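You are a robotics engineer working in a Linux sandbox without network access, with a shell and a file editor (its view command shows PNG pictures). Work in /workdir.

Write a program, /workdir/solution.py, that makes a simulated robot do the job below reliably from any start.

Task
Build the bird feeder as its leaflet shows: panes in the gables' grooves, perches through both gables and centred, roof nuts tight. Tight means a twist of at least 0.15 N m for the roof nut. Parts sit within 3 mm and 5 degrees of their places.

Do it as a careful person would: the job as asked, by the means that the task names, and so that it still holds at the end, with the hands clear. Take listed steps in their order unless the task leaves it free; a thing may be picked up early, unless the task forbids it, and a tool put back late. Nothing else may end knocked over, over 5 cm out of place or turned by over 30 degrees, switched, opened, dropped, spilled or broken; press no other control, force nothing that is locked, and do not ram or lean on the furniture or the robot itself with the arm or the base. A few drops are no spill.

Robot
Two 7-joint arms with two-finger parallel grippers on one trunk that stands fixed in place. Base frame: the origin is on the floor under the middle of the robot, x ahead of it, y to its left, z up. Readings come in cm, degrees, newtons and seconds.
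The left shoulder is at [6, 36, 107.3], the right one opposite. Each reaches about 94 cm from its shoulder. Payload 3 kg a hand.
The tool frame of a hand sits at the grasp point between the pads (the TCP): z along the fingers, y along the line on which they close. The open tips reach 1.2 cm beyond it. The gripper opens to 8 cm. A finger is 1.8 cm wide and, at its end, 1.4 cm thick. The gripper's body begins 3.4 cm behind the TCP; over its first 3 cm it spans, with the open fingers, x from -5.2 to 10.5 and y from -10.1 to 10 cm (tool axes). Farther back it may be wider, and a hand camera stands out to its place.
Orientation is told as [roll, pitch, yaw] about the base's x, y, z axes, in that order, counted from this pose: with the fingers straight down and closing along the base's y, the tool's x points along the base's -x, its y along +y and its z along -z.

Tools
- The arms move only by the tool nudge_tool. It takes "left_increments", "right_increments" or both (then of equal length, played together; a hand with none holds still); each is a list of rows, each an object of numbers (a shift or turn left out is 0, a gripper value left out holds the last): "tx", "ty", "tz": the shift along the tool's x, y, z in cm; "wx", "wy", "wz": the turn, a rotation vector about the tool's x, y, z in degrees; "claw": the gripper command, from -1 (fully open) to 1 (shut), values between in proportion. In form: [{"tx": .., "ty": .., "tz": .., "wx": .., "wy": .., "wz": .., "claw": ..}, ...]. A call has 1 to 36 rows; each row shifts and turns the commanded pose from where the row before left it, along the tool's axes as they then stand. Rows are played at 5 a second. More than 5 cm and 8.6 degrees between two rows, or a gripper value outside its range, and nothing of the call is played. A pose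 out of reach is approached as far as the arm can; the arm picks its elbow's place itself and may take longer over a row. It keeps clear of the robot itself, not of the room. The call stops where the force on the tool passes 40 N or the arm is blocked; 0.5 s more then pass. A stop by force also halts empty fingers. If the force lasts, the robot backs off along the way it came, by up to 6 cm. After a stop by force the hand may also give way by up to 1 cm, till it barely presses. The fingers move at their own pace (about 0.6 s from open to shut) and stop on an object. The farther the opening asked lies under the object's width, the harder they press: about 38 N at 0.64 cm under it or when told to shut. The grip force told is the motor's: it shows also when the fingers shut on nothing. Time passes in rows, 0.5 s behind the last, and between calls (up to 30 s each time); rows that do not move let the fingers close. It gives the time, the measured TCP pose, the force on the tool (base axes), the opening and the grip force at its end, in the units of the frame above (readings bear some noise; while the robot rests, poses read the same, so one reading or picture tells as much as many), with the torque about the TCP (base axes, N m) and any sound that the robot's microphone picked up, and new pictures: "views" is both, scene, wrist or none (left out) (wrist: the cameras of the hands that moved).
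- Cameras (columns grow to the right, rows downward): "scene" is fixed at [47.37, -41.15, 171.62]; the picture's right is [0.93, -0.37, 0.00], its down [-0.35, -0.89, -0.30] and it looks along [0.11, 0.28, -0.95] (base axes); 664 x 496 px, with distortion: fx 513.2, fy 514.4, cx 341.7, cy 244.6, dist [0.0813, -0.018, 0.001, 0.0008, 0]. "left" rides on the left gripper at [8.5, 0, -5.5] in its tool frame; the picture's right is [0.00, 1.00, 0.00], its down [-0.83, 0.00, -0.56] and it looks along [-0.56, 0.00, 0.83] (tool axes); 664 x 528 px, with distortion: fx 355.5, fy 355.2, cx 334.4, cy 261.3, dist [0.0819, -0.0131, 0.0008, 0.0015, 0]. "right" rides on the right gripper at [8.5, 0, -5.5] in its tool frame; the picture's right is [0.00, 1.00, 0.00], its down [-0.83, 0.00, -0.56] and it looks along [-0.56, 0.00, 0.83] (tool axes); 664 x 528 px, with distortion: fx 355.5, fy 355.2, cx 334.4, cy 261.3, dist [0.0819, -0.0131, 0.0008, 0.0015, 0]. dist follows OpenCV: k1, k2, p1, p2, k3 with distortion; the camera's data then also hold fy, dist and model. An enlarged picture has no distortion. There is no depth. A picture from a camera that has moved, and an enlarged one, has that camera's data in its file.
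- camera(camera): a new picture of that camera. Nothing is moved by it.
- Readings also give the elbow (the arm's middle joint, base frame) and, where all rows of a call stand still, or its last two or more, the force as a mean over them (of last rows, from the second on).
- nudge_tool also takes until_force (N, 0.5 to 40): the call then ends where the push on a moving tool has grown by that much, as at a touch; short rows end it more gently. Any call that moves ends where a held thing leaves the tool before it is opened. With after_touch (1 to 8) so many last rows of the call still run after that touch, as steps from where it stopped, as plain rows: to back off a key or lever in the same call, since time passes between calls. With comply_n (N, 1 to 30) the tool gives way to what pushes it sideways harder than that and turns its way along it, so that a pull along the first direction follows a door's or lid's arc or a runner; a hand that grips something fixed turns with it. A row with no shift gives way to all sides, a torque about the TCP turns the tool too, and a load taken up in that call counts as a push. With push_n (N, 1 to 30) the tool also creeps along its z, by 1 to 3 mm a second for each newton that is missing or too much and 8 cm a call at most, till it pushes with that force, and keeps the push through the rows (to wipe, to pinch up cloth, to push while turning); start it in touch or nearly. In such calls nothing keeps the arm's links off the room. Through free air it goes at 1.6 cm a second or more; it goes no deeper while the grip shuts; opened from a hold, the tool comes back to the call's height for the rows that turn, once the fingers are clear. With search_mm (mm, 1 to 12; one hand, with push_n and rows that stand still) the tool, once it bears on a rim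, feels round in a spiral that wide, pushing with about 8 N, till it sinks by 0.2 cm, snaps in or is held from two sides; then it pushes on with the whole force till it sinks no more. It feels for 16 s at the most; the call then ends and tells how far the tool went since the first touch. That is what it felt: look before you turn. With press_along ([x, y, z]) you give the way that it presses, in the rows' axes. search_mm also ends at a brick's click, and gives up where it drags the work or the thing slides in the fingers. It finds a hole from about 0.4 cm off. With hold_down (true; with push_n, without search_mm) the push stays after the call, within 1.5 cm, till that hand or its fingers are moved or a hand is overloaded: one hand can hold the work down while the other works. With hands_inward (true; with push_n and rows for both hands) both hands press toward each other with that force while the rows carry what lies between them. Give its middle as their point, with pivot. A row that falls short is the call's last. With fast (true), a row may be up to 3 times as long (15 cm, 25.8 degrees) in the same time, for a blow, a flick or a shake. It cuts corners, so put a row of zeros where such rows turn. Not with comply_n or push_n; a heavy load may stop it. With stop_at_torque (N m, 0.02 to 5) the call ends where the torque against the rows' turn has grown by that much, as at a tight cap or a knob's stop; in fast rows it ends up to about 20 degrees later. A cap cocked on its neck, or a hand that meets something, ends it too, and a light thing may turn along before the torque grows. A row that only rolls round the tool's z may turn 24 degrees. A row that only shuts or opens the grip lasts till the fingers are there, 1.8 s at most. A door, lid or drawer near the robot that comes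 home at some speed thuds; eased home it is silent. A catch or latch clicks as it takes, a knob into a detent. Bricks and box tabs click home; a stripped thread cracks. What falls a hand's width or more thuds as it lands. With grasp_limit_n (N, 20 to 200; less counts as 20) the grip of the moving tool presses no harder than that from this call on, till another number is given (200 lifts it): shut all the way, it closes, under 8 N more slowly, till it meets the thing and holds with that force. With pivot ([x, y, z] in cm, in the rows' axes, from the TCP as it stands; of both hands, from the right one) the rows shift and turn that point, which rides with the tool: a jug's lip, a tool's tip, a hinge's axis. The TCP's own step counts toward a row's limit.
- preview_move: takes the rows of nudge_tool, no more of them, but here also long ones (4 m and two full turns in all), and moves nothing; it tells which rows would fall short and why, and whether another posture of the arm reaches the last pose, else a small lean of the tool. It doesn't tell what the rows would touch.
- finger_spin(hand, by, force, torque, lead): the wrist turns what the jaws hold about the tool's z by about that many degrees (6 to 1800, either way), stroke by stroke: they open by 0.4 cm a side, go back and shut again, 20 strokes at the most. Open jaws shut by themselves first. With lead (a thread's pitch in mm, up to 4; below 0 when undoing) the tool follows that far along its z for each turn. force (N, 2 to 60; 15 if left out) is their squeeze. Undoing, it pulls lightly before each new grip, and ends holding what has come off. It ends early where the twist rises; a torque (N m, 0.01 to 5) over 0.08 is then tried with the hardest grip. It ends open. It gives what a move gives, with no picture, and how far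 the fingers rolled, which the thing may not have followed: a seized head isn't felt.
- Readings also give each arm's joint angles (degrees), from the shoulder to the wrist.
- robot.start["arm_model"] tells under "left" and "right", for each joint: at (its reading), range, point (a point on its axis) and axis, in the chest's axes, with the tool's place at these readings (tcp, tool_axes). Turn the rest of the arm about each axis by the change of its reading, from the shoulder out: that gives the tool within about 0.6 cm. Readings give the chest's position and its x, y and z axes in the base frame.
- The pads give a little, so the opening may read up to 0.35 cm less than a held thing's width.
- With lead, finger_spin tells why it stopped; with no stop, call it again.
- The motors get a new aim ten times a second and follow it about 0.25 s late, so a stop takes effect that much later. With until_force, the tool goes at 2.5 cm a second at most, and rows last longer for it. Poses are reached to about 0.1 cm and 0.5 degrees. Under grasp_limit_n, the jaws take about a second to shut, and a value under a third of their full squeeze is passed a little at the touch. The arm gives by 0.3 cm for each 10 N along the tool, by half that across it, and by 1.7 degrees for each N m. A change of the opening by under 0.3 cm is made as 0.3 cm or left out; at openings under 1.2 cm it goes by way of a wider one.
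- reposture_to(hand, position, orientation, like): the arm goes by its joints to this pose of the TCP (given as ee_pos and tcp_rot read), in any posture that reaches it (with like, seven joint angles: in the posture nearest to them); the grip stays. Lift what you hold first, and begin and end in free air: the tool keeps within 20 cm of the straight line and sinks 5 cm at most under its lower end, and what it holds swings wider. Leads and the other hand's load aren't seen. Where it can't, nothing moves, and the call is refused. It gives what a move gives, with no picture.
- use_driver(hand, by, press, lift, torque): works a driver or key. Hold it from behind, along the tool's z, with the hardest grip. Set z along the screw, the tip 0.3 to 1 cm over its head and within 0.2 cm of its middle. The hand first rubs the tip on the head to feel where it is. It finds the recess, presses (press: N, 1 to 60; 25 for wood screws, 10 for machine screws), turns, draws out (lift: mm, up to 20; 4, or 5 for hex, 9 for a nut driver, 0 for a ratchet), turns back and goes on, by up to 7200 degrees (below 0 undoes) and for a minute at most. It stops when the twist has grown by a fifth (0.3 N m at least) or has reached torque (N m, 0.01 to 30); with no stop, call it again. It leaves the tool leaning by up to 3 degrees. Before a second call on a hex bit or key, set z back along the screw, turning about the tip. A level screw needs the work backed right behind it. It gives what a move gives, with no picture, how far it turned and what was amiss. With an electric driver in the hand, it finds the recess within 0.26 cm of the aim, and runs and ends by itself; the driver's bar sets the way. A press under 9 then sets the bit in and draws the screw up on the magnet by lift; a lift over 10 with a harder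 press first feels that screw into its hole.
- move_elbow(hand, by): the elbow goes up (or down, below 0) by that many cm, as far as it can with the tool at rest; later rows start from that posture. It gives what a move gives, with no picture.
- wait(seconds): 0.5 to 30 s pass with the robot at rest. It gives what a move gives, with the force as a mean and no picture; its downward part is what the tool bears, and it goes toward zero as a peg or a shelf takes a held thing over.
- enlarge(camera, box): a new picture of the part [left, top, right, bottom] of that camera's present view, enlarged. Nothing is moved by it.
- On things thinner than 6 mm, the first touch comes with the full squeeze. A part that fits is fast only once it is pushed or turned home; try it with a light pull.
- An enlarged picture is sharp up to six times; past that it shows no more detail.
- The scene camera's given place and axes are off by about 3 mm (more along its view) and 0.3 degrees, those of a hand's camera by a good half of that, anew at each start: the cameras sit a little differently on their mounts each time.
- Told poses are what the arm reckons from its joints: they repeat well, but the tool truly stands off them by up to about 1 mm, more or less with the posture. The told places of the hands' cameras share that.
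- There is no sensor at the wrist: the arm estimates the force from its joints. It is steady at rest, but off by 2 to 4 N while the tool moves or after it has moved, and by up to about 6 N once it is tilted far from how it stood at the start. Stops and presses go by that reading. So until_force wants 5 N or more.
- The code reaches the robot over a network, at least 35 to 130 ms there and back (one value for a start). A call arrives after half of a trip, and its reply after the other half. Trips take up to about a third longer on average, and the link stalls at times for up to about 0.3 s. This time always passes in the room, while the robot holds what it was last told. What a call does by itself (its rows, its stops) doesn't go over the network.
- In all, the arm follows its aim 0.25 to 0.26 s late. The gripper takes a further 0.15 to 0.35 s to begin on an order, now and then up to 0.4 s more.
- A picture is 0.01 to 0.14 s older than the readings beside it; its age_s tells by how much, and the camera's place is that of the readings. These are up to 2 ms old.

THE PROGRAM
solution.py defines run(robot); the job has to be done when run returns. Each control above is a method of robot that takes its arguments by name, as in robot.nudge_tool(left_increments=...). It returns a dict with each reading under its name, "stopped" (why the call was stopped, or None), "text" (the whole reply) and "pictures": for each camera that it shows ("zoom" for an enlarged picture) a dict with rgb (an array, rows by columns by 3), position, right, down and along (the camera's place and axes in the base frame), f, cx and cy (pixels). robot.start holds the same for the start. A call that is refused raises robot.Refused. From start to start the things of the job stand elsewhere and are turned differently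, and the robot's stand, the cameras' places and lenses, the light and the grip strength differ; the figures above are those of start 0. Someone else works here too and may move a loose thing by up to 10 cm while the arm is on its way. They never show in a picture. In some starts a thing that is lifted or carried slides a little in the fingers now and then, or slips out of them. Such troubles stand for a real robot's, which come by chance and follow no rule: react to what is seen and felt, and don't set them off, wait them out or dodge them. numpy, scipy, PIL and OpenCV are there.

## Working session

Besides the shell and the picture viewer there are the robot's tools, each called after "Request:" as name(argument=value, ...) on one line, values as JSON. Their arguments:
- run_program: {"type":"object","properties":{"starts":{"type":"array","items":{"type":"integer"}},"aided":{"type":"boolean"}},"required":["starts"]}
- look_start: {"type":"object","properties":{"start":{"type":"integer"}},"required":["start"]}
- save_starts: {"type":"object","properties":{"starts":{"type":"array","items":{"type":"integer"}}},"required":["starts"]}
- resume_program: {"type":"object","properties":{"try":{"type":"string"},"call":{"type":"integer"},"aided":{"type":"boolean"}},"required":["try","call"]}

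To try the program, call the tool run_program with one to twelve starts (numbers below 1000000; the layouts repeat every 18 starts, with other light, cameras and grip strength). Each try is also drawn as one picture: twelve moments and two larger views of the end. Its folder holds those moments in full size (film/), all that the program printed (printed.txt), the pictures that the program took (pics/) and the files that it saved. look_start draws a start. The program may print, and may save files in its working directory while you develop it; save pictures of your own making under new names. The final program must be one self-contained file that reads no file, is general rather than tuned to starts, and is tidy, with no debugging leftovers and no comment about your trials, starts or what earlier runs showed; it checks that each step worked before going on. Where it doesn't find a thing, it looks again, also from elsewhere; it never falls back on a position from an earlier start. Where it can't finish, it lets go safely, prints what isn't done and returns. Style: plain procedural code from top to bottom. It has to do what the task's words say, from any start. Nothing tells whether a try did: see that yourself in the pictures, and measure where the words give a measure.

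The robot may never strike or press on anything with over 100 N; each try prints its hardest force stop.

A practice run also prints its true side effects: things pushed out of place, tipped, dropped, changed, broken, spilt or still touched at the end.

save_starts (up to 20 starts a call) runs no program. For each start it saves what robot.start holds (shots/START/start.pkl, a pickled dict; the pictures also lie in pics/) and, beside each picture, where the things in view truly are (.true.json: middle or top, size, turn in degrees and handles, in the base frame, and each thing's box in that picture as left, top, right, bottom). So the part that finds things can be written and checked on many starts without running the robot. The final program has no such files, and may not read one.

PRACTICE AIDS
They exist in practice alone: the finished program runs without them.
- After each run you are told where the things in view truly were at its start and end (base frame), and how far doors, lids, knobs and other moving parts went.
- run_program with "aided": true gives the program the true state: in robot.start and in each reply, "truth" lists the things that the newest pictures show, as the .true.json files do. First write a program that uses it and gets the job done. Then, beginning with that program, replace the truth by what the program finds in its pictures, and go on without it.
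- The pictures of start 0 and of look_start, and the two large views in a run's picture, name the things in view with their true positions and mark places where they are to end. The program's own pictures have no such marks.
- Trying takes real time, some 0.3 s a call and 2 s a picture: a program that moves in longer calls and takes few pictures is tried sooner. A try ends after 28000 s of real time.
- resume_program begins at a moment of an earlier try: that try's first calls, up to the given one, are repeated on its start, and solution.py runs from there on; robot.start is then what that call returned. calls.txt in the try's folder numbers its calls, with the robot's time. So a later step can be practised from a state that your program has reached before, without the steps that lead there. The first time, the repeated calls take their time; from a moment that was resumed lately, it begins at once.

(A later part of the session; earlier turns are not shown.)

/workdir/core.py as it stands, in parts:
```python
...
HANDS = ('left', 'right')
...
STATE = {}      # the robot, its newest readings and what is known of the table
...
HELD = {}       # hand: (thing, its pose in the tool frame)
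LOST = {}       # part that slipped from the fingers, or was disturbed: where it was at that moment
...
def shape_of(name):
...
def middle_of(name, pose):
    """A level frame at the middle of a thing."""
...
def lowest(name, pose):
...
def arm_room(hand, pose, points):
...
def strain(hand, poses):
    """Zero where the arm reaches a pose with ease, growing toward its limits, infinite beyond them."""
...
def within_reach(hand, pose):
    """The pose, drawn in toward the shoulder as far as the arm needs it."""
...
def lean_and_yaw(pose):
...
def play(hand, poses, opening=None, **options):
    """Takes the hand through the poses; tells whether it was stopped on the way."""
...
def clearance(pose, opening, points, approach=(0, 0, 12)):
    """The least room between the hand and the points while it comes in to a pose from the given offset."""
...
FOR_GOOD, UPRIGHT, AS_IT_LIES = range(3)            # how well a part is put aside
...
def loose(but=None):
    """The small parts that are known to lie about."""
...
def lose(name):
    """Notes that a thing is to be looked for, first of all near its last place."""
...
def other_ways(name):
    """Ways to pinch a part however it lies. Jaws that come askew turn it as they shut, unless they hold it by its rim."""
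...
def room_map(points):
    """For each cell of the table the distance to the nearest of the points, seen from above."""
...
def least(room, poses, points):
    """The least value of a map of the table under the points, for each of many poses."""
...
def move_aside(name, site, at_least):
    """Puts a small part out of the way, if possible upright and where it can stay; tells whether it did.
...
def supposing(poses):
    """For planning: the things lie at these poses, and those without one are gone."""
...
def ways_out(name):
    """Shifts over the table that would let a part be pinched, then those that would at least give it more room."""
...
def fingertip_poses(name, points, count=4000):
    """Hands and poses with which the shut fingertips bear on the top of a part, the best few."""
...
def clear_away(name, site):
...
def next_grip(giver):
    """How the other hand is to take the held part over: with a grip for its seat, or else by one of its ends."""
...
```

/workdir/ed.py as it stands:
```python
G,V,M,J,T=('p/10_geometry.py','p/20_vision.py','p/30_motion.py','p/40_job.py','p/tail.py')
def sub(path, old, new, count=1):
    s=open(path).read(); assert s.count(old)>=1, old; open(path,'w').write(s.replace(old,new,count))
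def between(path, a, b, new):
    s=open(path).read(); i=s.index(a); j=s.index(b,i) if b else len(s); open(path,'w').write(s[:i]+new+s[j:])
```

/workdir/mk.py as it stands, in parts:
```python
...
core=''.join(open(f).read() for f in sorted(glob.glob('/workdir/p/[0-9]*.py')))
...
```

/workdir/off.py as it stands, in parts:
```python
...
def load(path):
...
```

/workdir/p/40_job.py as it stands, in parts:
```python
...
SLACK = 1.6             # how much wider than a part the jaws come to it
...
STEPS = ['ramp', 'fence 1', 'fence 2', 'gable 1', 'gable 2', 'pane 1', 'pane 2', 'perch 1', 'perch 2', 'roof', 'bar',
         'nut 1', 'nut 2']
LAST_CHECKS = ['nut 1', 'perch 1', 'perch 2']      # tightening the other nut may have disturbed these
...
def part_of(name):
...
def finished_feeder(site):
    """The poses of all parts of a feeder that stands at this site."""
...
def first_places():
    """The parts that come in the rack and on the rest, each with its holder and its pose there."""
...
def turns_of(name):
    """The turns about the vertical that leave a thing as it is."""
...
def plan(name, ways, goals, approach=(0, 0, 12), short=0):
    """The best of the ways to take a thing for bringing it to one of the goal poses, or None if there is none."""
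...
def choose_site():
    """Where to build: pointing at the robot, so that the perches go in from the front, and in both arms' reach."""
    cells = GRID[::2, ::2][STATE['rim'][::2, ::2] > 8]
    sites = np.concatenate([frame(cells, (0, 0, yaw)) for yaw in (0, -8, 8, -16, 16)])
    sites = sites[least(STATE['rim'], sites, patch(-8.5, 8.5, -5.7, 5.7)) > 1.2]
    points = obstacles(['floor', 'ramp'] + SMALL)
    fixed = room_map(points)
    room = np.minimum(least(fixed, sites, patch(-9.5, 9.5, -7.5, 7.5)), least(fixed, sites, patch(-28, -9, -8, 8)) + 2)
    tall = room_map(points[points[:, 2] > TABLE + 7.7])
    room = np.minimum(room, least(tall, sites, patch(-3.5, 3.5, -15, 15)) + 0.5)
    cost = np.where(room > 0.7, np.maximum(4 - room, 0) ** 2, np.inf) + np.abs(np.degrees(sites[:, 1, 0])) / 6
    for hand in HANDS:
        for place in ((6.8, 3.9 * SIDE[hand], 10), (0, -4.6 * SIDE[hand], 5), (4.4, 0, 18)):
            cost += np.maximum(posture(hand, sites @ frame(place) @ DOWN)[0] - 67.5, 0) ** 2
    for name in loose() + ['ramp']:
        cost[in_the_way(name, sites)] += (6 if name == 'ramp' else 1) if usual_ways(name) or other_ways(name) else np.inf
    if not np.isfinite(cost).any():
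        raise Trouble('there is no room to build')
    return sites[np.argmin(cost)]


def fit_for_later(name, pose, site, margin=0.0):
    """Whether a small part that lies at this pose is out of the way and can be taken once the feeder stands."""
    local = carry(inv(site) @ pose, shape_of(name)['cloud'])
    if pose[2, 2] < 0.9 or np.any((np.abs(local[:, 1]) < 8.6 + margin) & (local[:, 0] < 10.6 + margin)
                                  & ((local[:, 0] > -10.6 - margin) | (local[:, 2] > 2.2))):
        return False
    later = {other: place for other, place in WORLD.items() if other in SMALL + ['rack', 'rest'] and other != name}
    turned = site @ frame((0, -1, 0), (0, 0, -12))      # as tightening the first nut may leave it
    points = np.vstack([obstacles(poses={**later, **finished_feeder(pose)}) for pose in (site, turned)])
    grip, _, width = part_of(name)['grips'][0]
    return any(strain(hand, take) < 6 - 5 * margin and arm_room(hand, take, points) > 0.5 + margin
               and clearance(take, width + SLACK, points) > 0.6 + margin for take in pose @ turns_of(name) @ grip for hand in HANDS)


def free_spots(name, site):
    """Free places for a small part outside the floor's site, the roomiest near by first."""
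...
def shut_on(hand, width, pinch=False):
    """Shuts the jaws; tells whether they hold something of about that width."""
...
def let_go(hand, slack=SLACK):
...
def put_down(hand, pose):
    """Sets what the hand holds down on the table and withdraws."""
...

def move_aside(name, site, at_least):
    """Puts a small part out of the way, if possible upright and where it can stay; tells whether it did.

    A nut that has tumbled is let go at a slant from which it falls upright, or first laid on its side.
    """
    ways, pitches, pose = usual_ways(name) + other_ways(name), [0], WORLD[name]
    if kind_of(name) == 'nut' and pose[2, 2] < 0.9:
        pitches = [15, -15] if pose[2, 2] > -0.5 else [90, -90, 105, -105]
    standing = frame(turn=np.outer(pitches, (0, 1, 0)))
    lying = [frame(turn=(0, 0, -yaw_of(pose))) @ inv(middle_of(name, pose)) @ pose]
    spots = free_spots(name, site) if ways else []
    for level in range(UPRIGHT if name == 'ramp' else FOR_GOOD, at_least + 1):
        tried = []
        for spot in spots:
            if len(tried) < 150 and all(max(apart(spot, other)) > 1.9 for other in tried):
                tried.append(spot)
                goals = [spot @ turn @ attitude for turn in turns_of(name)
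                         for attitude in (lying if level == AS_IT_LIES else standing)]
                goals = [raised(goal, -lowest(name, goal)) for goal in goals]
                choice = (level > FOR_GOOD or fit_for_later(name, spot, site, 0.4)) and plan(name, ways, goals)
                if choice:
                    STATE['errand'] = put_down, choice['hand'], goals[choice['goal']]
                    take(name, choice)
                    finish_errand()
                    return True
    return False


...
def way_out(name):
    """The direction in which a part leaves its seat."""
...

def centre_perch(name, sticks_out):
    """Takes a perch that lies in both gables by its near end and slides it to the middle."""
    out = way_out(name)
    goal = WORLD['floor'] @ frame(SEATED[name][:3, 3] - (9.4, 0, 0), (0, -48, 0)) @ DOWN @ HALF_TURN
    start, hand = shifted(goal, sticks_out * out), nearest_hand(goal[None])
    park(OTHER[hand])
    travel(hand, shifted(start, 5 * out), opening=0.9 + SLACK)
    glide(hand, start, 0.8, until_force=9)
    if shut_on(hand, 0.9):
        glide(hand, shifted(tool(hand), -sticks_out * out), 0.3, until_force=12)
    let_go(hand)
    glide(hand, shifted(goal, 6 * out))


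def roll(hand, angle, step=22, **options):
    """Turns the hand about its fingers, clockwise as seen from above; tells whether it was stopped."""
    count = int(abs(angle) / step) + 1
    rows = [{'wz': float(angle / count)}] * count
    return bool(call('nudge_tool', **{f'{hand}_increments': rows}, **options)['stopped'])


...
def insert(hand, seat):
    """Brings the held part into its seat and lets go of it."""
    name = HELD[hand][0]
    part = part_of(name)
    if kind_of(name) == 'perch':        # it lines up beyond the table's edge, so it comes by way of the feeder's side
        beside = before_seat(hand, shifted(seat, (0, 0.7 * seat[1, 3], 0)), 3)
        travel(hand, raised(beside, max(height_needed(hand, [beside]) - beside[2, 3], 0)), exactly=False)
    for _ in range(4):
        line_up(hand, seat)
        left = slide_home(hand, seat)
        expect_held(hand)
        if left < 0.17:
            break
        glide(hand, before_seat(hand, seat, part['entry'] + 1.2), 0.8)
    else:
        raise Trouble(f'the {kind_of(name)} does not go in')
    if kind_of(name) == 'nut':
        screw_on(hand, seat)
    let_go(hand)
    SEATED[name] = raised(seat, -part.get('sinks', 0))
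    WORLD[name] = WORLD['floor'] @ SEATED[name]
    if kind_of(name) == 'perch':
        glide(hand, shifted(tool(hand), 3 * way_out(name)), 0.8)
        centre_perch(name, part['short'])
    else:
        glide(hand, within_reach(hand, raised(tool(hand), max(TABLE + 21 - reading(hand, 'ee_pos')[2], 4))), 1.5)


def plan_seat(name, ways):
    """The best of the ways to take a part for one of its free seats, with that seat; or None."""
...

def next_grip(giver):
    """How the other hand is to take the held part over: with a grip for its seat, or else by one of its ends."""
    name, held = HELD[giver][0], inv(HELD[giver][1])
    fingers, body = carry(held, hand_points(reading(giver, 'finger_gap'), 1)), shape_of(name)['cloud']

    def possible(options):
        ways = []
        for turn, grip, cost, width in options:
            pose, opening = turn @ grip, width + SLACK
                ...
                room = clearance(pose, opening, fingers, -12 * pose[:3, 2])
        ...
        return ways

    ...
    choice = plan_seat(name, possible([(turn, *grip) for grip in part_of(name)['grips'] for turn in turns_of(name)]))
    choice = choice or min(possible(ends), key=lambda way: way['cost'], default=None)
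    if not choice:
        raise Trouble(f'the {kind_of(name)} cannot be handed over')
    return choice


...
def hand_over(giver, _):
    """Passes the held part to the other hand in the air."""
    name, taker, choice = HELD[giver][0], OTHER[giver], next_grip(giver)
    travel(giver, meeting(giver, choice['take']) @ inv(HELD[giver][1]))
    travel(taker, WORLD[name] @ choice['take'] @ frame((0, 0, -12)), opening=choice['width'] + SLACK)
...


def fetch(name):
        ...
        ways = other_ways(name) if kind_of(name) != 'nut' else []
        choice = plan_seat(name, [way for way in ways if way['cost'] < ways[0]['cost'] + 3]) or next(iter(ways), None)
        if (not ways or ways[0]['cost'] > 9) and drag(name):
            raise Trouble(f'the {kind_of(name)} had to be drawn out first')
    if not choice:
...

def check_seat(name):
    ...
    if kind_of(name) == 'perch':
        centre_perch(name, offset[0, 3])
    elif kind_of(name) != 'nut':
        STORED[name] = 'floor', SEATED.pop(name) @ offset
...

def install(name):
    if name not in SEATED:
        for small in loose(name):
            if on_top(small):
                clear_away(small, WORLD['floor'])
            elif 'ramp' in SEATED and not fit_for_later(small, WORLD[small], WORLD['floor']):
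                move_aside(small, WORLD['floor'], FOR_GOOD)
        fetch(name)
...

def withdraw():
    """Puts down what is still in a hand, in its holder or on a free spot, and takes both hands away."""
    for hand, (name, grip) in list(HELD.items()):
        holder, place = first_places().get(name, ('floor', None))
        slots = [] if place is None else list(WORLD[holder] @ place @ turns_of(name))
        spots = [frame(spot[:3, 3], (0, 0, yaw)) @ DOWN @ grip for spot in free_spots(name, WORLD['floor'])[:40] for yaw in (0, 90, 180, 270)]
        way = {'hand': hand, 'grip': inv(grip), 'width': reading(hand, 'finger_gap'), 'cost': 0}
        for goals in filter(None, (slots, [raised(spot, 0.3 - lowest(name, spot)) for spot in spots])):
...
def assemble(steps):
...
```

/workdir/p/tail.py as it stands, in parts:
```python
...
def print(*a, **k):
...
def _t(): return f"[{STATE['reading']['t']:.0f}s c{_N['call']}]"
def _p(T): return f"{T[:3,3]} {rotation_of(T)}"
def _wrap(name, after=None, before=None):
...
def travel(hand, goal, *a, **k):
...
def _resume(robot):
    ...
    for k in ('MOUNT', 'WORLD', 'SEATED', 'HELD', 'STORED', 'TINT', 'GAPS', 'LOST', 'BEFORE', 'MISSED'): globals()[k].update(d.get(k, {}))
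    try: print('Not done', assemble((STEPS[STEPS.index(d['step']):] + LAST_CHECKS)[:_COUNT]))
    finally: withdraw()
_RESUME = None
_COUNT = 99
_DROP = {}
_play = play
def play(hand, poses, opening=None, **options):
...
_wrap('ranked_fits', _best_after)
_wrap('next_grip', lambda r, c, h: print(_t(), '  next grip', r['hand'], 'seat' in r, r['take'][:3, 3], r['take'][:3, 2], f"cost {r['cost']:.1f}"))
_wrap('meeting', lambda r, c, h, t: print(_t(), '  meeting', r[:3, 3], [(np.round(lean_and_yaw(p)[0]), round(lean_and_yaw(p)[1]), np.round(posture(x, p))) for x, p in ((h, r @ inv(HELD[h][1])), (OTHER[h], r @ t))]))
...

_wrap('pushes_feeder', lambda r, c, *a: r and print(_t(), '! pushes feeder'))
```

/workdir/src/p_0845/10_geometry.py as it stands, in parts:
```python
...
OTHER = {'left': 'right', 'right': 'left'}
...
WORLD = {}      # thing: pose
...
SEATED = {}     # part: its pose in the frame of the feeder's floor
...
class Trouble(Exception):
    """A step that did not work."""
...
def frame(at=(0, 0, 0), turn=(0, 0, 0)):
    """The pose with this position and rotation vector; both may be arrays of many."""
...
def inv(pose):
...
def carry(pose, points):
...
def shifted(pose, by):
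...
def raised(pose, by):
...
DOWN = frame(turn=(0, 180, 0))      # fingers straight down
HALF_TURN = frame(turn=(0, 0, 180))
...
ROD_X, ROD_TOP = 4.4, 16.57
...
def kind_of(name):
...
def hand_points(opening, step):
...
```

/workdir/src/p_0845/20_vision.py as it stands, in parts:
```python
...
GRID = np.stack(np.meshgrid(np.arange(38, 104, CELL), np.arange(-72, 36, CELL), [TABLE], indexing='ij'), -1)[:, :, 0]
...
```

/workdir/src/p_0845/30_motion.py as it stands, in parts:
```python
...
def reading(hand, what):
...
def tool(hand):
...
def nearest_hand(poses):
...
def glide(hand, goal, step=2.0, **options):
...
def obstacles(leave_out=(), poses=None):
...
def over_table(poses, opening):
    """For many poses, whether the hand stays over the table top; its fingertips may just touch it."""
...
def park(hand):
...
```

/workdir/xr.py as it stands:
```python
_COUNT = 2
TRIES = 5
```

```bash
cd /workdir; python - <<'E'
from ed import *
sub(J, """    turned = site @ frame((0, -1, 0), (0, 0, -12))      # as tightening the first nut may leave it
    points = np.vstack([obstacles(poses={**later, **finished_feeder(pose)}) for pose in (site, turned)])
""", """    later.update(finished_feeder(site))
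    for x in (-ROD_X, ROD_X):       # tightening the first nut turns the feeder about that nut's rod
        later[f'roof {x}'] = later['roof 7'] @ frame((x, 0, 0), (0, 0, -12)) @ frame((-x, 0, 0))
    points = obstacles(poses=later)
""")
between(J, 'def centre_perch(', 'def roll(', '''def centre_perch(name, pose):
    """Takes a perch that lies at this pose in one gable or both by its near end and slides it to the middle."""
    home, out = WORLD['floor'] @ frame(SEATED[name][:3, 3]), way_out(name)
    grip = frame((-9.4, 0, 0), (0, -48, 0)) @ DOWN @ HALF_TURN
    offset = inv(home) @ pose
    askew = np.degrees(np.cross((1, 0, 0), offset[:3, 0] * np.sign(offset[0, 0])))
    if offset[0, 3] > 1.5:
        raise Trouble('the perch cannot be drawn back')
    goal, start = home @ grip, home @ frame(offset[:3, 3], askew) @ grip
    hand = nearest_hand(goal[None])
    park(OTHER[hand])
    travel(hand, shifted(start, 5 * out), opening=0.9 + SLACK)
    glide(hand, start, 0.8, until_force=9)
    if shut_on(hand, 0.9):
        goal = goal @ inv(start) @ tool(hand)
        if offset[0, 3] < -3:
            glide(hand, shifted(goal, -offset[0, 3] * out), 0.3)
        glide(hand, goal, 0.3, until_force=12)
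    let_go(hand)
    glide(hand, shifted(tool(hand), 6 * out))


def seat_around(name):
    """The seat in one of whose holes a loose perch still lies, if there is one."""
    for seat, *_ in part_of(name)['seats'] if kind_of(name) == 'perch' else ():
        holes = carry(inv(WORLD[name]) @ WORLD['floor'] @ seat, np.array([(-6.8, 0, 0), (6.8, 0, 0)]))
        if np.all(np.abs(holes) < (9.7, 0.5, 0.5), axis=1).any():
            return raised(seat, -part_of(name)['sinks'])
    return None


''')
sub(J, "        centre_perch(name, part['short'])\n", "        centre_perch(name, shifted(WORLD[name], part['short'] * way_out(name)))\n")
sub(J, "        centre_perch(name, offset[0, 3])\n", "        centre_perch(name, WORLD[name] @ frame((offset[0, 3], 0, 0)))\n")
sub(J, '''def install(name):
    if name not in SEATED:
''', '''def install(name):
    if name not in SEATED and seat_around(name) is not None:
        SEATED[name] = seat_around(name)
        pose, WORLD[name] = WORLD[name], WORLD['floor'] @ SEATED[name]
        centre_perch(name, pose)
    if name not in SEATED:
''')
E
grep -n "def check_seat" -A13 p/40_job.py
```

```text
970:def check_seat(name):
971-    """Looks whether a part sits in its place; a perch that does not is centred, another part is to be taken out."""
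972-    offset = off_seat(name)
973-    distance, angle = apart(frame(), offset)
974-    if distance < (0.17 if kind_of(name) == 'perch' else 0.25) and (angle < 4 or kind_of(name) in ('perch', 'nut')):
975-        return
976-    if kind_of(name) == 'perch':
977-        centre_perch(name, WORLD[name] @ frame((offset[0, 3], 0, 0)))
978-    elif kind_of(name) != 'nut':
979-        STORED[name] = 'floor', SEATED.pop(name) @ offset
980-    raise Trouble(f'the {kind_of(name)} is {distance * 10:.0f} mm and {angle:.0f} degrees off its place')
981-
982-
983-def install(name):
```

```bash
cd /workdir; python - <<'E'
from ed import *
between(J, 'def drag(', 'def clear_away(', '''def stroke(name, hand, start, shift, **press):
    """Moves a part along with the shut fingertips; it has to be looked for afterwards."""
    park(OTHER[hand])
    travel(hand, within_reach(hand, raised(start, 3)), opening=0)
    play(hand, [raised(start, height) for height in np.arange(2.8, -1 if press else -0.1, -0.2)], until_force=6)
    glide(hand, shifted(tool(hand), shift), 0.4, **press)
    glide(hand, within_reach(hand, raised(tool(hand), 6)))
    WORLD[name] = shifted(WORLD[name], shift)
    lose(name)


def shove(name):
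    """Pushes a part that lies on the rack along its ribs, so that an end sticks out; tells whether it did."""
    rack, everything, others = WORLD['rack'], obstacles(), obstacles([name])
    cloud = carry(inv(rack) @ WORLD[name], shape_of(name)['cloud'])
    onward = np.sign(cloud[:, 1].mean())
    for side, length, lean, yaw, aside, hand in itertools.product((onward, -onward), (4.5, 3.5, 2.5), (0, -20, 20), (0, 180),
                                                                  (0, -0.3, 0.3, -0.6, 0.6), HANDS):
        end_face = cloud[side * cloud[:, 1] < np.min(side * cloud[:, 1]) + 0.7]
        x, y, z = end_face[:, 0].mean() + aside, end_face[:, 1].mean() - 2.3 * side, max(end_face[:, 2].min() + 0.3, 1.2)
        start = rack @ frame((x, y, z), (0, lean, 0)) @ frame((0, 0, 1.2), (0, 0, yaw)) @ DOWN
        shift = side * length * rack[:3, 1]
        if (max(strain(hand, start), strain(hand, shifted(start, shift))) < 8 and arm_room(hand, start, others) > 0
                and min(clearance(start, 0, everything), clearance(shifted(start, shift), 0, others, -shift)) > 0.2):
            stroke(name, hand, start, shift)
            return True
    return False


def drag(name):
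    """Draws a part that is hemmed in toward more room, with the fingertips pressed on it; tells whether it did."""
    x, y, _ = carry(inv(WORLD['rack']), middle_of(name, WORLD[name])[None, :3, 3])[0]
    if lowest(name, WORLD[name]) > 0.35 and abs(x) < 14 and abs(y) < 6:
        return shove(name)
    points = obstacles([name])
    points = points[np.linalg.norm(points - WORLD[name][:3, 3], axis=1) < 40]
    with supposing(dict.fromkeys(loose(name))):
        shifts, fixed = ways_out(name), obstacles([name])
    for shift, (hand, start) in itertools.product(shifts, fingertip_poses(name, points)):
        end, goal = shifted(start, shift), shifted(WORLD[name], shift)
        if strain(hand, end) < 8 and clearance(end, 0, fixed, -shift) > 0.3 and arm_room(hand, end, fixed) > 0:
            swept = np.vstack([carry(shifted(goal, -part * shift), shape_of(name)['cloud']) for part in (0, 0.3, 0.6)])
            for small in loose(name):
                if least(room_map(swept), WORLD[small], shape_of(small)['cloud']) < 1:
                    move_aside(small, middle_of(name, goal), AS_IT_LIES)
            stroke(name, hand, start, shift, push_n=7, press_along=list(-start[2, :3]))
            return True
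    return False


''')
E
python mk.py; cat > t26.py <<'E'
from off import *
import core,time
d=load('runs/042_start95/state_slip244.pkl')
pics,g,world,last,st=pickle.load(open('runs/042_start95/find256_fence2.pkl','rb'))
WORLD.clear();WORLD.update(world);STATE.update(st)
def fake(name,hand,start,shift,**k):
    print(hand,start[:3,3],lean_and_yaw(start),shift); WORLD[name]=shifted(WORLD[name],shift*(1-0.45/np.linalg.norm(shift)))
core.stroke=fake
t=time.time();print(drag('fence 2'),time.time()-t)
w=other_ways('fence 2');print(len(w),[round(x['cost'],1) for x in w[:5]])
E
python t26.py
```

```text
2021 lines
right [58.18  3.66 76.33] (array([ -1.81, -19.81,  -0.  ]), np.float64(-5.229501736688601)) [0.41 4.48 0.  ]
True 2.6462295055389404
14 [np.float64(4.1), np.float64(4.1), np.float64(4.9), np.float64(4.9), np.float64(4.9)]
```

```bash
cd /workdir; python - <<'E'
from ed import *
sub(T, "assemble((STEPS[STEPS.index(d['step']):] + LAST_CHECKS)[:_COUNT])", "assemble(_STEPS or (STEPS[STEPS.index(d['step']):] + LAST_CHECKS)[:_COUNT])")
sub(T, "_COUNT = 99\n", "_COUNT = 99\n_STEPS = None\n")
sub(T, "_wrap('pushes_feeder'", "_wrap('centre_perch', None, lambda n, p: print(_t(), '  centre', n, _p(inv(WORLD[n]) @ p)))\n_wrap('pushes_feeder'")
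E
echo "_STEPS=['fence 2']; TRIES=6" > xr.py; python mk.py runs/042_start95/state_slip244.pkl xr.py; ls runs/042_start97/state_slip* runs/042_start96/state_slip*
```

```text
resume at call 244 fence 2
2021 lines
runs/042_start96/state_slip147.pkl
runs/042_start96/state_slip184.pkl
runs/042_start96/state_slip481.pkl
runs/042_start96/state_slip80.pkl
runs/042_start97/state_slip102.pkl
runs/042_start97/state_slip1194.pkl
runs/042_start97/state_slip152.pkl
runs/042_start97/state_slip20.pkl
runs/042_start97/state_slip244.pkl
runs/042_start97/state_slip472.pkl
runs/042_start97/state_slip546.pkl
```

Request:
resume_program(try="042_start95", call=244)

```text
start 95: the program ran to its end; ended at 939 s after 59 calls; force stops 0; side effects: bf fence1 is still touched; picture: runs/043_start95/film.png
truly, at the start (base frame, cm): feeder floor middle [66.8, -11.3, 82.3], turned 61.0 degrees; gable middle [75.7, 10.5, 80.6], turned -5.0 degrees; seed fence middle [57.0, 12.2, 76.2], turned -95.0 degrees; window pane middle [65.7, 11.4, 78.1], turned -95.0 degrees; perch middle [53.8, -33.0, 75.6], turned -90.0 degrees; gable middle [81.6, 9.9, 80.6], turned -5.0 degrees; seed fence middle [61.2, 11.8, 76.2], turned -95.0 degrees; window pane middle [70.3, 10.9, 78.1], turned -95.0 degrees; perch middle [58.0, -33.0, 75.6], turned -90.0 degrees; seed ramp middle [62.6, -36.1, 75.0], turned -91.0 degrees; roof middle [75.4, -34.7, 76.6], turned -86.0 degrees; hanger bar middle [51.1, -13.7, 76.0], turned -85.0 degrees; roof nut middle [49.5, -29.1, 74.9], turned -10.0 degrees; roof nut middle [80.2, -12.0, 74.9], turned -81.0 degrees; dowel rest middle [55.9, -33.0, 74.8], turned -90.0 degrees; board rack middle [69.3, 11.0, 75.5], turned -95.0 degrees
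truly, at the end (base frame, cm): feeder floor middle [62.9, -8.1, 82.3], turned 0.0 degrees; gable middle [75.5, 10.5, 80.6], turned -5.0 degrees; seed fence middle [62.9, -12.7, 76.4], turned -180.0 degrees; window pane middle [65.5, 11.4, 78.1], turned -95.0 degrees; perch middle [53.8, -33.0, 75.6], turned -90.0 degrees; gable middle [81.5, 9.9, 80.6], turned -5.0 degrees; seed fence middle [40.7, 37.8, 105.0], turned -30.0 degrees; window pane middle [70.1, 11.0, 78.1], turned -95.0 degrees; perch middle [58.0, -33.0, 75.6], turned -90.0 degrees; seed ramp middle [62.9, -8.1, 77.0], turned 0.0 degrees; roof middle [75.4, -34.7, 76.6], turned -86.0 degrees; hanger bar middle [62.7, -23.9, 76.0], turned -91.0 degrees; roof nut middle [49.5, -29.1, 74.9], turned -10.0 degrees; roof nut middle [76.9, -20.0, 74.9], turned -68.0 degrees; apricot jam jar middle [58.5, -53.0, 77.3], turned -86.0 degrees; strawberry jam jar middle [58.5, -61.7, 77.3], turned -96.0 degrees
[776s c256] FIND fence 2 [61.27 11.76] -> (array([61.18, 11.08]), 85)
[818s c261] ! dragged True fence 2 [-0.41 -4.48 -0.  ]
the fence had to be drawn out first; trying again
[857s c274] FIND fence 2 [60.77  6.6 ] -> (array([60.72,  7.47]), 85)
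the fence cannot be handed over; trying again
the fence cannot be handed over; trying again
the fence cannot be handed over; trying again
the fence cannot be handed over; trying again
Not done ['fence 2']
cpu 77 end [939s c303]
```

```bash
cd /workdir; grep "take fence\|took\|other ways" runs/043_start95/log.txt; cat > t27.py <<'E'
from off import *
import core,time
d=load('runs/042_start95/state_slip244.pkl')
pics,g,world,last,st=pickle.load(open('runs/043_start95/find274_fence2.pkl','rb'))
WORLD.clear();WORLD.update(world);STATE.update(st);LOST.clear()
for w in other_ways('fence 2'):
    HELD.clear();HELD[w['hand']]=('fence 2',inv(w['grip'])); STATE['reading'][w['hand']+'_finger_gap']=w['width']
    t=time.time()
    try: c=next_grip(w['hand']); r=('seat' in c,round(c['cost'],1),c['take'][:3,3])
    except Trouble as e: r=None
    print(w['hand'],round(w['cost'],1),w['grip'][:3,3],w['grip'][:3,2],w['grip'][:3,0],r,round(time.time()-t,2))
E
python t27.py
```

```text
[776s c256]   other ways fence 2 0 11.2s
[857s c274]   other ways fence 2 11 9.6s
[857s c274] take fence 2 left cost 4.2 grip [-3.6  -0.84  1.64] lean/yaw [ -1. -20.  -0.] -95.0 stretch/q7 [52.9  1.1]
[896s c281]   took fence 2 gap 3.09 32.2
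left 4.2 [-3.6  -0.84  1.64] [ 0.  1. -0.] [-1.  0. -0.] (False, np.float64(0.4), array([4.6 , 0.  , 1.64])) 0.11
left 4.2 [-3.6  -0.84  1.64] [ 0.  1. -0.] [ 1. -0.  0.] None 0.11
right 4.4 [-3.6  -0.84  1.64] [ 0.  1. -0.] [-1.  0. -0.] (False, np.float64(0.4), array([4.6 , 0.  , 1.64])) 0.11
right 4.4 [-3.6  -0.84  1.64] [ 0.  1. -0.] [ 1. -0.  0.] None 0.11
left 6.5 [-2.95 -0.95  1.64] [ 0.5   0.87 -0.  ] [ 0.87 -0.5   0.  ] (False, np.float64(0.0), array([4.6 , 0.  , 1.64])) 0.11
right 6.8 [-2.95 -0.95  1.64] [ 0.5   0.87 -0.  ] [ 0.87 -0.5   0.  ] (False, np.float64(0.0), array([4.6 , 0.  , 1.64])) 0.11
left 6.9 [-3.35 -0.95  1.64] [-0.26  0.97 -0.  ] [-0.97 -0.26  0.  ] None 0.1
right 7.1 [-3.35 -0.95  1.64] [-0.26  0.97 -0.  ] [-0.97 -0.26  0.  ] None 0.1
right 7.1 [-3.35 -0.95  1.64] [-0.26  0.97 -0.  ] [0.97 0.26 0.  ] None 0.1
left 7.2 [-2.65 -0.95  1.64] [ 0.26  0.97 -0.  ] [ 0.97 -0.26  0.  ] (False, np.float64(5.6), array([4.6 , 0.  , 1.64])) 0.13
left 7.5 [-2.65 -0.95  1.64] [ 0.26  0.97 -0.  ] [-0.97  0.26 -0.  ] (False, np.float64(0.0), array([4.6 , 0.  , 1.64])) 0.09
```

```bash
cd /workdir; tail -12 runs/043_start95/log.txt | cut -c1-250; cat >> t27.py <<'E'
w=other_ways('fence 2')[1]; name='fence 2'; hand='left'; grip=inv(w['grip'])
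spots = [frame(spot[:3, 3], (0, 0, yaw)) @ DOWN @ grip for spot in free_spots(name, WORLD['floor'])[:40] for yaw in (0, 90, 180, 270)]
way = {'hand': hand, 'grip': inv(grip), 'width': 3.1, 'cost': 0}
goals=[raised(spot, 0.3 - lowest(name, spot)) for spot in spots]
print(len(goals), [s[:2,3] for s in free_spots(name, WORLD['floor'])[:40:5]]); c=plan(name,[way],goals); print(c and c['cost'])
ends=np.array(goals)@way['grip'];print(np.isfinite(strain(hand,ends)).sum(),over_table(ends,4.7).sum())
E
python t27.py | tail -3
```

```text
[857s c274] take fence 2 left cost 4.2 grip [-3.6  -0.84  1.64] lean/yaw [ -1. -20.  -0.] -95.0 stretch/q7 [52.9  1.1]
[888s c277]   fit7 fence 2 q0.91 d[0.02 0.04 0.06] [-0.01  0.   -0.17] sway 0.02/0.00
[896s c281]   took fence 2 gap 3.09 32.2
the fence cannot be handed over; trying again
[903s c283]   elbow left [ 57.  19. -38.  85.  16.  91.  18.] [25. 16.  1. 85.  5. 89. 25.]
the fence cannot be handed over; trying again
the fence cannot be handed over; trying again
the fence cannot be handed over; trying again
the fence cannot be handed over
Not done ['fence 2']
shares {'rack': [0.9, 0.9], 'rest': [0.8, 0.78], 'floor': [0.96, 0.96, 0.95, 0.95, 0.95, 0.95], 'roof': [0.99, 1.0], 'bar': [0.94, 0.87], 'nut': [0.95, 0.88, 0.94, 0.87], 'fence': [0.57, 0.59, 0.59, 0.59, 0.66, 0.73, 0.81, 0.81]}
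cpu 77 end [939s c303]
160 [array([77., -8.]), array([78., -9.]), array([79., -7.]), array([79., -6.]), array([ 79., -10.]), array([82., -7.]), array([80., -6.]), array([ 82., -14.])]
None
0 160
```

```bash
cd /workdir; python - <<'E'
from ed import *
between(J, 'def next_grip(', '    def possible(options)', '''def next_grip(name, giver, held, gap):
    """How the other hand could take a held part over: with a grip for its seat, or else by one of its ends."""
    fingers, body = carry(held, hand_points(gap, 1)), shape_of(name)['cloud']

''')
sub(J, '''    choice = choice or min(possible(ends), key=lambda way: way['cost'], default=None)
    if not choice:
        raise Trouble(f'the {kind_of(name)} cannot be handed over')
    return choice
''', '''    return choice or min(possible(ends), key=lambda way: way['cost'], default=None)


def cost_with_hand_over(name, way):
    onward = next_grip(name, way['hand'], way['grip'], way['width'])
    return way['cost'] + (10 if not onward else 0 if 'seat' in onward else 2)
''')
sub(J, '''    """Passes the held part to the other hand in the air."""
    name, taker, choice = HELD[giver][0], OTHER[giver], next_grip(giver)
''', '''    """Passes the held part to the other hand in the air, or else lays it down to be taken anew."""
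    (name, grip), taker = HELD[giver], OTHER[giver]
    choice = next_grip(name, giver, inv(grip), reading(giver, 'finger_gap'))
    if not choice:
        lay_down(giver)
        raise Trouble(f'the {kind_of(name)} cannot be handed over')
''')
sub(J, '''        choice = plan_seat(name, [way for way in ways if way['cost'] < ways[0]['cost'] + 3]) or next(iter(ways), None)
''', '''        choice = plan_seat(name, [way for way in ways if way['cost'] < ways[0]['cost'] + 3])
        choice = choice or min(ways, key=lambda way: cost_with_hand_over(name, way), default=None)
''')
sub(J, '''def move_aside(''', '''def lay_down(hand, slots=()):
    """Puts what the hand holds into one of the slots, or else on a free stretch of the table."""
    name, grip = HELD[hand]
    cells, cloud = GRID[::4, ::4][STATE['rim'][::4, ::4] > 3], shape_of(name)['cloud'][::3]
    spots = np.concatenate([frame(cells, (0, 0, yaw)) @ DOWN @ grip for yaw in range(0, 360, 45)])
    spots[:, 2, 3] += 0.1 - lowest(name, spots)
    room = least(np.minimum(room_map(obstacles([name])), STATE['rim']), spots, cloud)
    spots = spots[np.argsort(strain(hand, spots @ inv(grip)) - 2 * np.minimum(room, 5))[:40]]
    way = {'hand': hand, 'grip': inv(grip), 'width': reading(hand, 'finger_gap'), 'cost': 0}
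    for goals in (slots, spots):
        choice = len(goals) and plan(name, [way], goals)
        if choice:
            return put_down(hand, goals[choice['goal']])
    raise Trouble(f'there is no room to put the {kind_of(name)} down')


def move_aside(''')
between(J, 'def withdraw(', '    for hand in HANDS:\n        with contextlib', '''def withdraw():
    """Puts down what is still in a hand, if possible in its holder, and takes both hands away."""
    for hand, (name, _) in list(HELD.items()):
        holder, place = first_places().get(name, (None, None))
        with contextlib.suppress(Trouble, STATE['robot'].Refused):
            lay_down(hand, WORLD[holder] @ place @ turns_of(name) if holder else ())
''')
sub(T, "_wrap('next_grip', lambda r, c, h: print(_t(), '  next grip', r['hand']", "_wrap('next_grip', lambda r, c, *a: r and HELD and print(_t(), '  next grip', r['hand']")
E
python mk.py runs/042_start95/state_slip244.pkl xr.py
```

```text
resume at call 244 fence 2
2037 lines
```

Request:
resume_program(try="042_start95", call=244)

```text
start 95: the program ran to its end; ended at 993 s after 76 calls; force stops 0; side effects: none; picture: runs/044_start95/film.png
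truly, at the start (base frame, cm): feeder floor middle [66.8, -11.3, 82.3], turned 61.0 degrees; gable middle [75.7, 10.5, 80.6], turned -5.0 degrees; seed fence middle [57.0, 12.2, 76.2], turned -95.0 degrees; window pane middle [65.7, 11.4, 78.1], turned -95.0 degrees; perch middle [53.8, -33.0, 75.6], turned -90.0 degrees; gable middle [81.6, 9.9, 80.6], turned -5.0 degrees; seed fence middle [61.2, 11.8, 76.2], turned -95.0 degrees; window pane middle [70.3, 10.9, 78.1], turned -95.0 degrees; perch middle [58.0, -33.0, 75.6], turned -90.0 degrees; seed ramp middle [62.6, -36.1, 75.0], turned -91.0 degrees; roof middle [75.4, -34.7, 76.6], turned -86.0 degrees; hanger bar middle [51.1, -13.7, 76.0], turned -85.0 degrees; roof nut middle [49.5, -29.1, 74.9], turned -10.0 degrees; roof nut middle [80.2, -12.0, 74.9], turned -81.0 degrees; dowel rest middle [55.9, -33.0, 74.8], turned -90.0 degrees; board rack middle [69.3, 11.0, 75.5], turned -95.0 degrees
truly, at the end (base frame, cm): feeder floor middle [62.9, -8.1, 82.3], turned 0.0 degrees; gable middle [75.5, 10.5, 80.6], turned -6.0 degrees; seed fence middle [62.9, -12.7, 76.4], turned -180.0 degrees; window pane middle [65.5, 11.4, 78.1], turned -96.0 degrees; perch middle [53.8, -33.0, 75.6], turned -90.0 degrees; gable middle [81.5, 9.9, 80.6], turned -6.0 degrees; seed fence middle [62.9, -3.6, 76.4], turned -180.0 degrees; window pane middle [70.1, 11.0, 78.1], turned -96.0 degrees; perch middle [58.0, -33.0, 75.6], turned -90.0 degrees; seed ramp middle [62.9, -8.1, 77.0], turned 0.0 degrees; roof middle [75.4, -34.7, 76.6], turned -86.0 degrees; hanger bar middle [62.7, -23.9, 76.0], turned -91.0 degrees; roof nut middle [49.5, -29.1, 74.9], turned -10.0 degrees; roof nut middle [76.9, -20.0, 74.9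], turned -68.0 degrees; apricot jam jar middle [58.5, -53.0, 77.3], turned -86.0 degrees; strawberry jam jar middle [58.5, -61.7, 77.3], turned -96.0 degrees
[773s c256] FIND fence 2 [61.27 11.76] -> (array([58.17, 11.35]), 85)
[809s c261] ! dragged True fence 2 [-0.41 -4.48 -0.  ]
the fence had to be drawn out first; trying again
[846s c274] FIND fence 2 [57.76  6.87] -> (array([60.72,  7.48]), 85)
Not done []
cpu 69 end [993s c320]
```

```bash
cd /workdir; echo "_STEPS=['roof','perch 2']; TRIES=6" > xr.py; python mk.py runs/042_start97/state_slip546.pkl xr.py
```

```text
resume at call 546 roof
2037 lines
```

Request:
resume_program(try="042_start97", call=546)

```text
start 97: the program ran to its end; ended at 1984 s after 115 calls; force stops 1, the hardest at 40 N; side effects: none; picture: runs/045_start97/film.png
truly, at the start (base frame, cm): feeder floor middle [70.8, -14.4, 82.3], turned -29.0 degrees; gable middle [74.7, 5.3, 80.6], turned -3.0 degrees; seed fence middle [56.1, 6.3, 76.2], turned -93.0 degrees; window pane middle [64.8, 5.8, 78.1], turned -93.0 degrees; perch middle [53.9, -37.8, 75.6], turned -90.0 degrees; gable middle [80.7, 5.0, 80.6], turned -3.0 degrees; seed fence middle [60.3, 6.1, 76.2], turned -93.0 degrees; window pane middle [69.3, 5.6, 78.1], turned -93.0 degrees; perch middle [58.1, -37.8, 75.6], turned -90.0 degrees; seed ramp middle [63.8, -35.6, 75.0], turned -91.0 degrees; roof middle [76.8, -39.2, 76.6], turned -91.0 degrees; hanger bar middle [53.8, -19.3, 76.0], turned -108.0 degrees; roof nut middle [64.7, 16.1, 74.9], turned -31.0 degrees; roof nut middle [49.6, -34.8, 74.9], turned -21.0 degrees; dowel rest middle [56.0, -37.8, 74.8], turned -90.0 degrees; apricot jam jar middle [58.5, -58.0, 77.3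], turned -86.0 degrees
truly, at the end (base frame, cm): feeder floor middle [58.5, -15.5, 82.3], turned 5.0 degrees; gable middle [65.3, -14.9, 80.8], turned 5.0 degrees; seed fence middle [58.9, -20.1, 76.4], turned -175.0 degrees; window pane middle [58.8, -18.0, 81.9], turned -175.0 degrees; perch middle [58.1, -9.1, 77.7], turned 6.0 degrees; gable middle [51.8, -16.1, 80.8], turned -175.0 degrees; seed fence middle [58.2, -10.9, 76.4], turned 5.0 degrees; window pane middle [58.3, -12.9, 81.9], turned -175.0 degrees; perch middle [52.2, -22.4, 77.7], turned 6.0 degrees; seed ramp middle [58.6, -15.6, 77.0], turned 5.0 degrees; roof middle [58.6, -15.5, 86.2], turned 5.0 degrees; hanger bar middle [75.0, 16.8, 76.0], turned 0.0 degrees; roof nut middle [64.7, 16.1, 74.9], turned -31.0 degrees; roof nut middle [49.6, -34.8, 74.9], turned -21.0 degrees; apricot jam jar middle [58.5, -58.0, 77.3], turned -86.0 degrees; strawberry jam jar middle [58.5, -66.7, 77.3], turned -96.0 degrees
[1626s c558] FIND roof [ 76.8  -39.16] -> (array([ 72.23, -31.17]), 122)
[1743s c592]   ! off goal right [ 40.14 -23.59  77.69] [  4. -48.   0.] -175.0 by [ 9.89 23.09] joints [ -44.  -92.  111.  169.  143.   62. -208.] pred [28. 25. -2.]
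the right hand did not get to its goal; trying again
[1790s c605]   ! off goal right [ 40.53 -23.51  77.68] [  4. -48.   0.] -175.0 by [10.85 22.74] joints [ -44.  -92.  108.  169.  140.   63. -209.] pred [29. 24. -2.]
the right hand did not get to its goal; trying again
[1837s c618]   ! off goal right [ 40.14 -23.55  77.68] [  4. -48.   0.] -175.0 by [ 9.91 22.6 ] joints [ -44.  -92.  111.  169.  143.   62. -209.] pred [28. 25. -2.]
the right hand did not get to its goal; trying again
[1885s c632]   ! off goal right [ 40.13 -23.55  77.68] [  4. -48.   0.] -175.0 by [ 9.9  23.05] joints [ -44.  -92.  111.  169.  143.   62. -209.] pred [28. 25. -2.]
the right hand did not get to its goal; trying again
[1931s c645]   ! off goal right [ 40.1  -23.55  77.68] [  4. -48.   0.] -175.0 by [ 9.87 23.07] joints [ -44.  -92.  111.  169.  143.   62. -209.] pred [28. 25. -2.]
the right hand did not get to its goal; trying again
[1977s c659]   ! off goal right [ 40.12 -23.57  77.69] [  4. -48.   0.] -175.0 by [ 9.96 22.77] joints [ -44.  -92.  111.  169.  143.   62. -209.] pred [28. 25. -2.]
Not done ['perch 2']
cpu 114 end [1984s c661]
```

```bash
cd /workdir; sed -n '/== perch 2/,$p' runs/045_start97/log.txt | grep -v cand | cut -c1-330 | head -24; grep -h "slid.*off \[ *2\.[56]" runs/030*/log.txt runs/042*/log.txt | cut -c1-160
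```

```text
[1698s c581] == perch 2
[1714s c585]   elbow right [-50.   6.  53. 102.  -4.  87.   4.] [ -5.   4.   5. 102.  -0.  86.   0.]
[1726s c590]   fit9 floor q0.81 d[-0.01  0.09  0.01] [-0.   -0.03 -0.04] sway 0.03/0.03 0.02/0.05
[1726s c590]   fit10 perch 2 q0.44 d[ 0.   -0.03  0.03] [-0.    0.11  0.17] | floor q0.81 d[-0.01 -0.08 -0.  ] [ 0. -0.  0.] sway 0.04/0.04 0.06/0.06
[1726s c590]   fit11 perch 2 q0.47 d[ 0.04 -0.03  0.03] [-0.    0.15  0.21] | floor q0.81 d[-0.01 -0.07 -0.  ] [ 0. -0. -0.] sway 0.03/0.04 0.06/0.05
[1726s c590]   fit12 perch 2 q0.71 d[ 4.62 -0.03  0.01] [-0.    0.36  0.42] | floor q0.81 d[-0.   -0.07 -0.  ] [ 0.  0. -0.] sway 0.03/0.04 0.06/0.06
[1726s c590]   seat perch 2 [ 4.62 -0.1  -0.01] [0.   0.36 0.42]
[1726s c590]   centre perch 2 [4.62 0.   0.  ] [-0.  0.  0.]
[1743s c592]   ! off goal right [ 40.14 -23.59  77.69] [  4. -48.   0.] -175.0 by [ 9.89 23.09] joints [ -44.  -92.  111.  169.  143.   62. -208.] pred [28. 25. -2.]
t: 1743.2 left_ee_pos: [44.04, 36.03, 106.03] left_tcp_rot: [-0.2, 0.4, -30.3] left_force: [-0.1, -0.1, 0.6] left_wrist_torque: [0.15, 0.08, -0.15] left_finger_gap: 7.97 left_grasp_force: 0.0 left_joint angles: [6.5, -28.8, -6.2, 148.9, -3.4, 60.2, -27.4] left_elbow: [-1.9, 37.8, 138.89] right_ee_pos: [43.2, -27.17, 86.39] right
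the right hand did not get to its goal; trying again
[1761s c598]   elbow right [-117.  -73.   67.   96.   61.  119.  -44.] [-10.   4.  11. 102.  -1.  86.   0.]
[1773s c603]   fit13 floor q0.83 d[-0.    0.07 -0.01] [-0.06 -0.05 -0.06] sway 0.03/0.13 0.01/0.06
[1773s c603]   fit14 perch 2 q0.44 d[ 0.01 -0.03  0.03] [-0.    0.11  0.18] | floor q0.81 d[ 0.01 -0.08 -0.  ] [-0.   -0.   -0.02] sway 0.05/0.07 0.02/0.09
[1773s c603]   fit15 perch 2 q0.48 d[ 0.56 -0.03  0.03] [-0.    0.14  0.21] | floor q0.81 d[ 0.02 -0.07 -0.  ] [-0.   -0.   -0.02] sway 0.05/0.07 0.03/0.09
[1773s c603]   fit16 perch 2 q0.64 d[ 4.23 -0.02  0.05] [-0.    0.11  0.37] | floor q0.81 d[ 0.02 -0.03 -0.01] [-0.   -0.   -0.04] sway 0.07/0.10 0.06/0.11
[1773s c603]   seat perch 2 [ 4.25 -0.05  0.05] [-0.    0.1   0.41]
[1773s c603]   centre perch 2 [ 4.25 -0.    0.  ] [ 0.  0. -0.]
[1790s c605]   ! off goal right [ 40.53 -23.51  77.68] [  4. -48.   0.] -175.0 by [10.85 22.74] joints [ -44.  -92.  108.  169.  140.   63. -209.] pred [29. 24. -2.]
t: 1790.1 left_ee_pos: [43.99, 36.05, 105.98] left_tcp_rot: [-0.1, 0.2, -30.0] left_force: [-1.0, 0.2, 0.0] left_wrist_torque: [0.12, 0.0, -0.07] left_finger_gap: 7.97 left_grasp_force: 0.2 left_joint angles: [-10.5, -29.4, 9.9, 149.1, 5.5, 60.1, -34.7] left_elbow: [-1.99, 33.12, 138.8] right_ee_pos: [43.48, -26.93, 87.54] right
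the right hand did not get to its goal; trying again
[1808s c611]   elbow right [-117.  -72.   68.   95.   60.  119.  -43.] [ -0.   4.   0. 101.  -0.  87.   0.]
[1819s c616]   fit17 floor q0.82 d[-0.01  0.07 -0.01] [-0.05 -0.04 -0.07] sway 0.02/0.05 0.02/0.11
[1819s c616]   fit18 perch 2 q0.45 d[ 0.01 -0.03  0.03] [-0.    0.1   0.16] | floor q0.81 d[ 0.   -0.07 -0.  ] [-0. -0. -0.] sway 0.02/0.07 0.06/0.07
[811s c311]   slid: left -0.03 F [-2.3, 0.8, -0.8] off [2.57 0.04 0.1 ] q [ 47.  28.  -8. 127. -13.  35.  51.] pred 55
[916s c351]   slid: left 0.01 F [-1.1, 2.4, -0.9] off [ 2.61 -0.02  0.02] q [ 15.  20.  10. 145.  46.  13. -21.] pred -30
[832s c309]   slid: left -0.04 F [-0.1, 1.4, 1.1] off [ 2.56  0.04 -0.01] q [ 46.  27. -10. 130. -12.  33.  48.] pred 54
[940s c349]   slid: left -0.00 F [-0.1, 0.5, -0.2] off [ 2.6  -0.01  0.07] q [ 15.  19.   7. 146.  48.  14. -25.] pred -32
[752s c289]   slid: left 0.01 F [-1.5, -0.1, 1.5] off [ 2.61 -0.13 -0.08] q [  41.   33.    4.  117.  -18.   42. -122.] pred -124
[858s c327]   slid: left 0.04 F [-0.6, -0.4, 1.1] off [ 2.64 -0.    0.1 ] q [  40.   24.   -6.  140.   39.   14. -183.] pred -179
[845s c316]   slid: left 0.06 F [-1.6, 0.7, -1.6] off [2.67 0.04 0.18] q [ 31.  36.   2. 111. -21.  41.  50.] pred 48
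[947s c353]   slid: left 0.04 F [-1.0, 0.2, -3.1] off [ 2.64 -0.01  0.06] q [ 13.  28.   6. 129.  32.  21. -12.] pred -16
[1293s c439]   slid: left -0.02 F [-1.3, -1.1, 0.4] off [ 2.59 -0.03 -0.1 ] q [  27.   25.    6.  132.  -28.   33. -126.] pred -129
[1486s c512]   slid: left 0.05 F [-2.0, -0.4, -2.1] off [2.65 0.03 0.05] q [  4.  19.  13. 146.  40.  15. -26.] pred -34
[1035s c372]   slid: left -0.02 F [-1.3, -2.1, 1.3] off [ 2.58  0.02 -0.04] q [ 48.  27. -10. 130. -12.  33.  49.] pred 54
[1158s c422]   slid: left 0.03 F [-1.0, 0.0, 0.7] off [ 2.63 -0.06  0.01] q [ 13.  19.  10. 146.  48.  13. -24.] pred -33
```

```bash
cd /workdir; grep -h -B1 "  seat perch" runs/02[5-9]*/log.txt runs/03*/log.txt runs/04[0-2]*/log.txt | grep -o "perch . q0...\|perch . q1..." | awk '{print $3}' | sort | uniq -c | tr '\n' ' '; for k in ramp fence gable pane roof bar nut; do echo; echo -n "$k: "; grep -h -B1 "  seat $k" runs/03*/log.txt runs/04[0-2]*/log.txt | grep -o "$k \?.\? q[01]..." | awk '{print $NF}' | sort | head -6 | tr '\n' ' '; done
```

```text
      1 q0.43       2 q0.65       2 q0.66       1 q0.67       3 q0.68       2 q0.70       1 q0.71       1 q0.72       1 q0.73       5 q0.74       1 q0.75       2 q0.76       1 q0.78       1 q0.80       2 q0.81       1 q0.82       3 q0.84       2 q0.86       3 q0.87       1 q0.88       1 q0.89       3 q0.90       1 q0.91       4 q0.93       1 q0.94 
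ramp: q0.42 q0.85 q0.87 q0.89 q0.91 q0.91 
fence: q0.61 q0.89 q0.99 q0.99 q0.99 q0.99 
gable: q0.67 q0.68 q0.73 q0.75 q0.75 q0.76 
pane: q0.75 q0.77 q0.81 q0.82 q0.82 q0.83 
roof: q0.73 q0.75 q0.75 q0.75 q0.77 q0.77 
bar: q0.90 q0.90 q0.91 q0.92 q0.92 q0.94 
nut: q0.50 q0.67 q0.76 q0.78 q0.78 q0.79 
```

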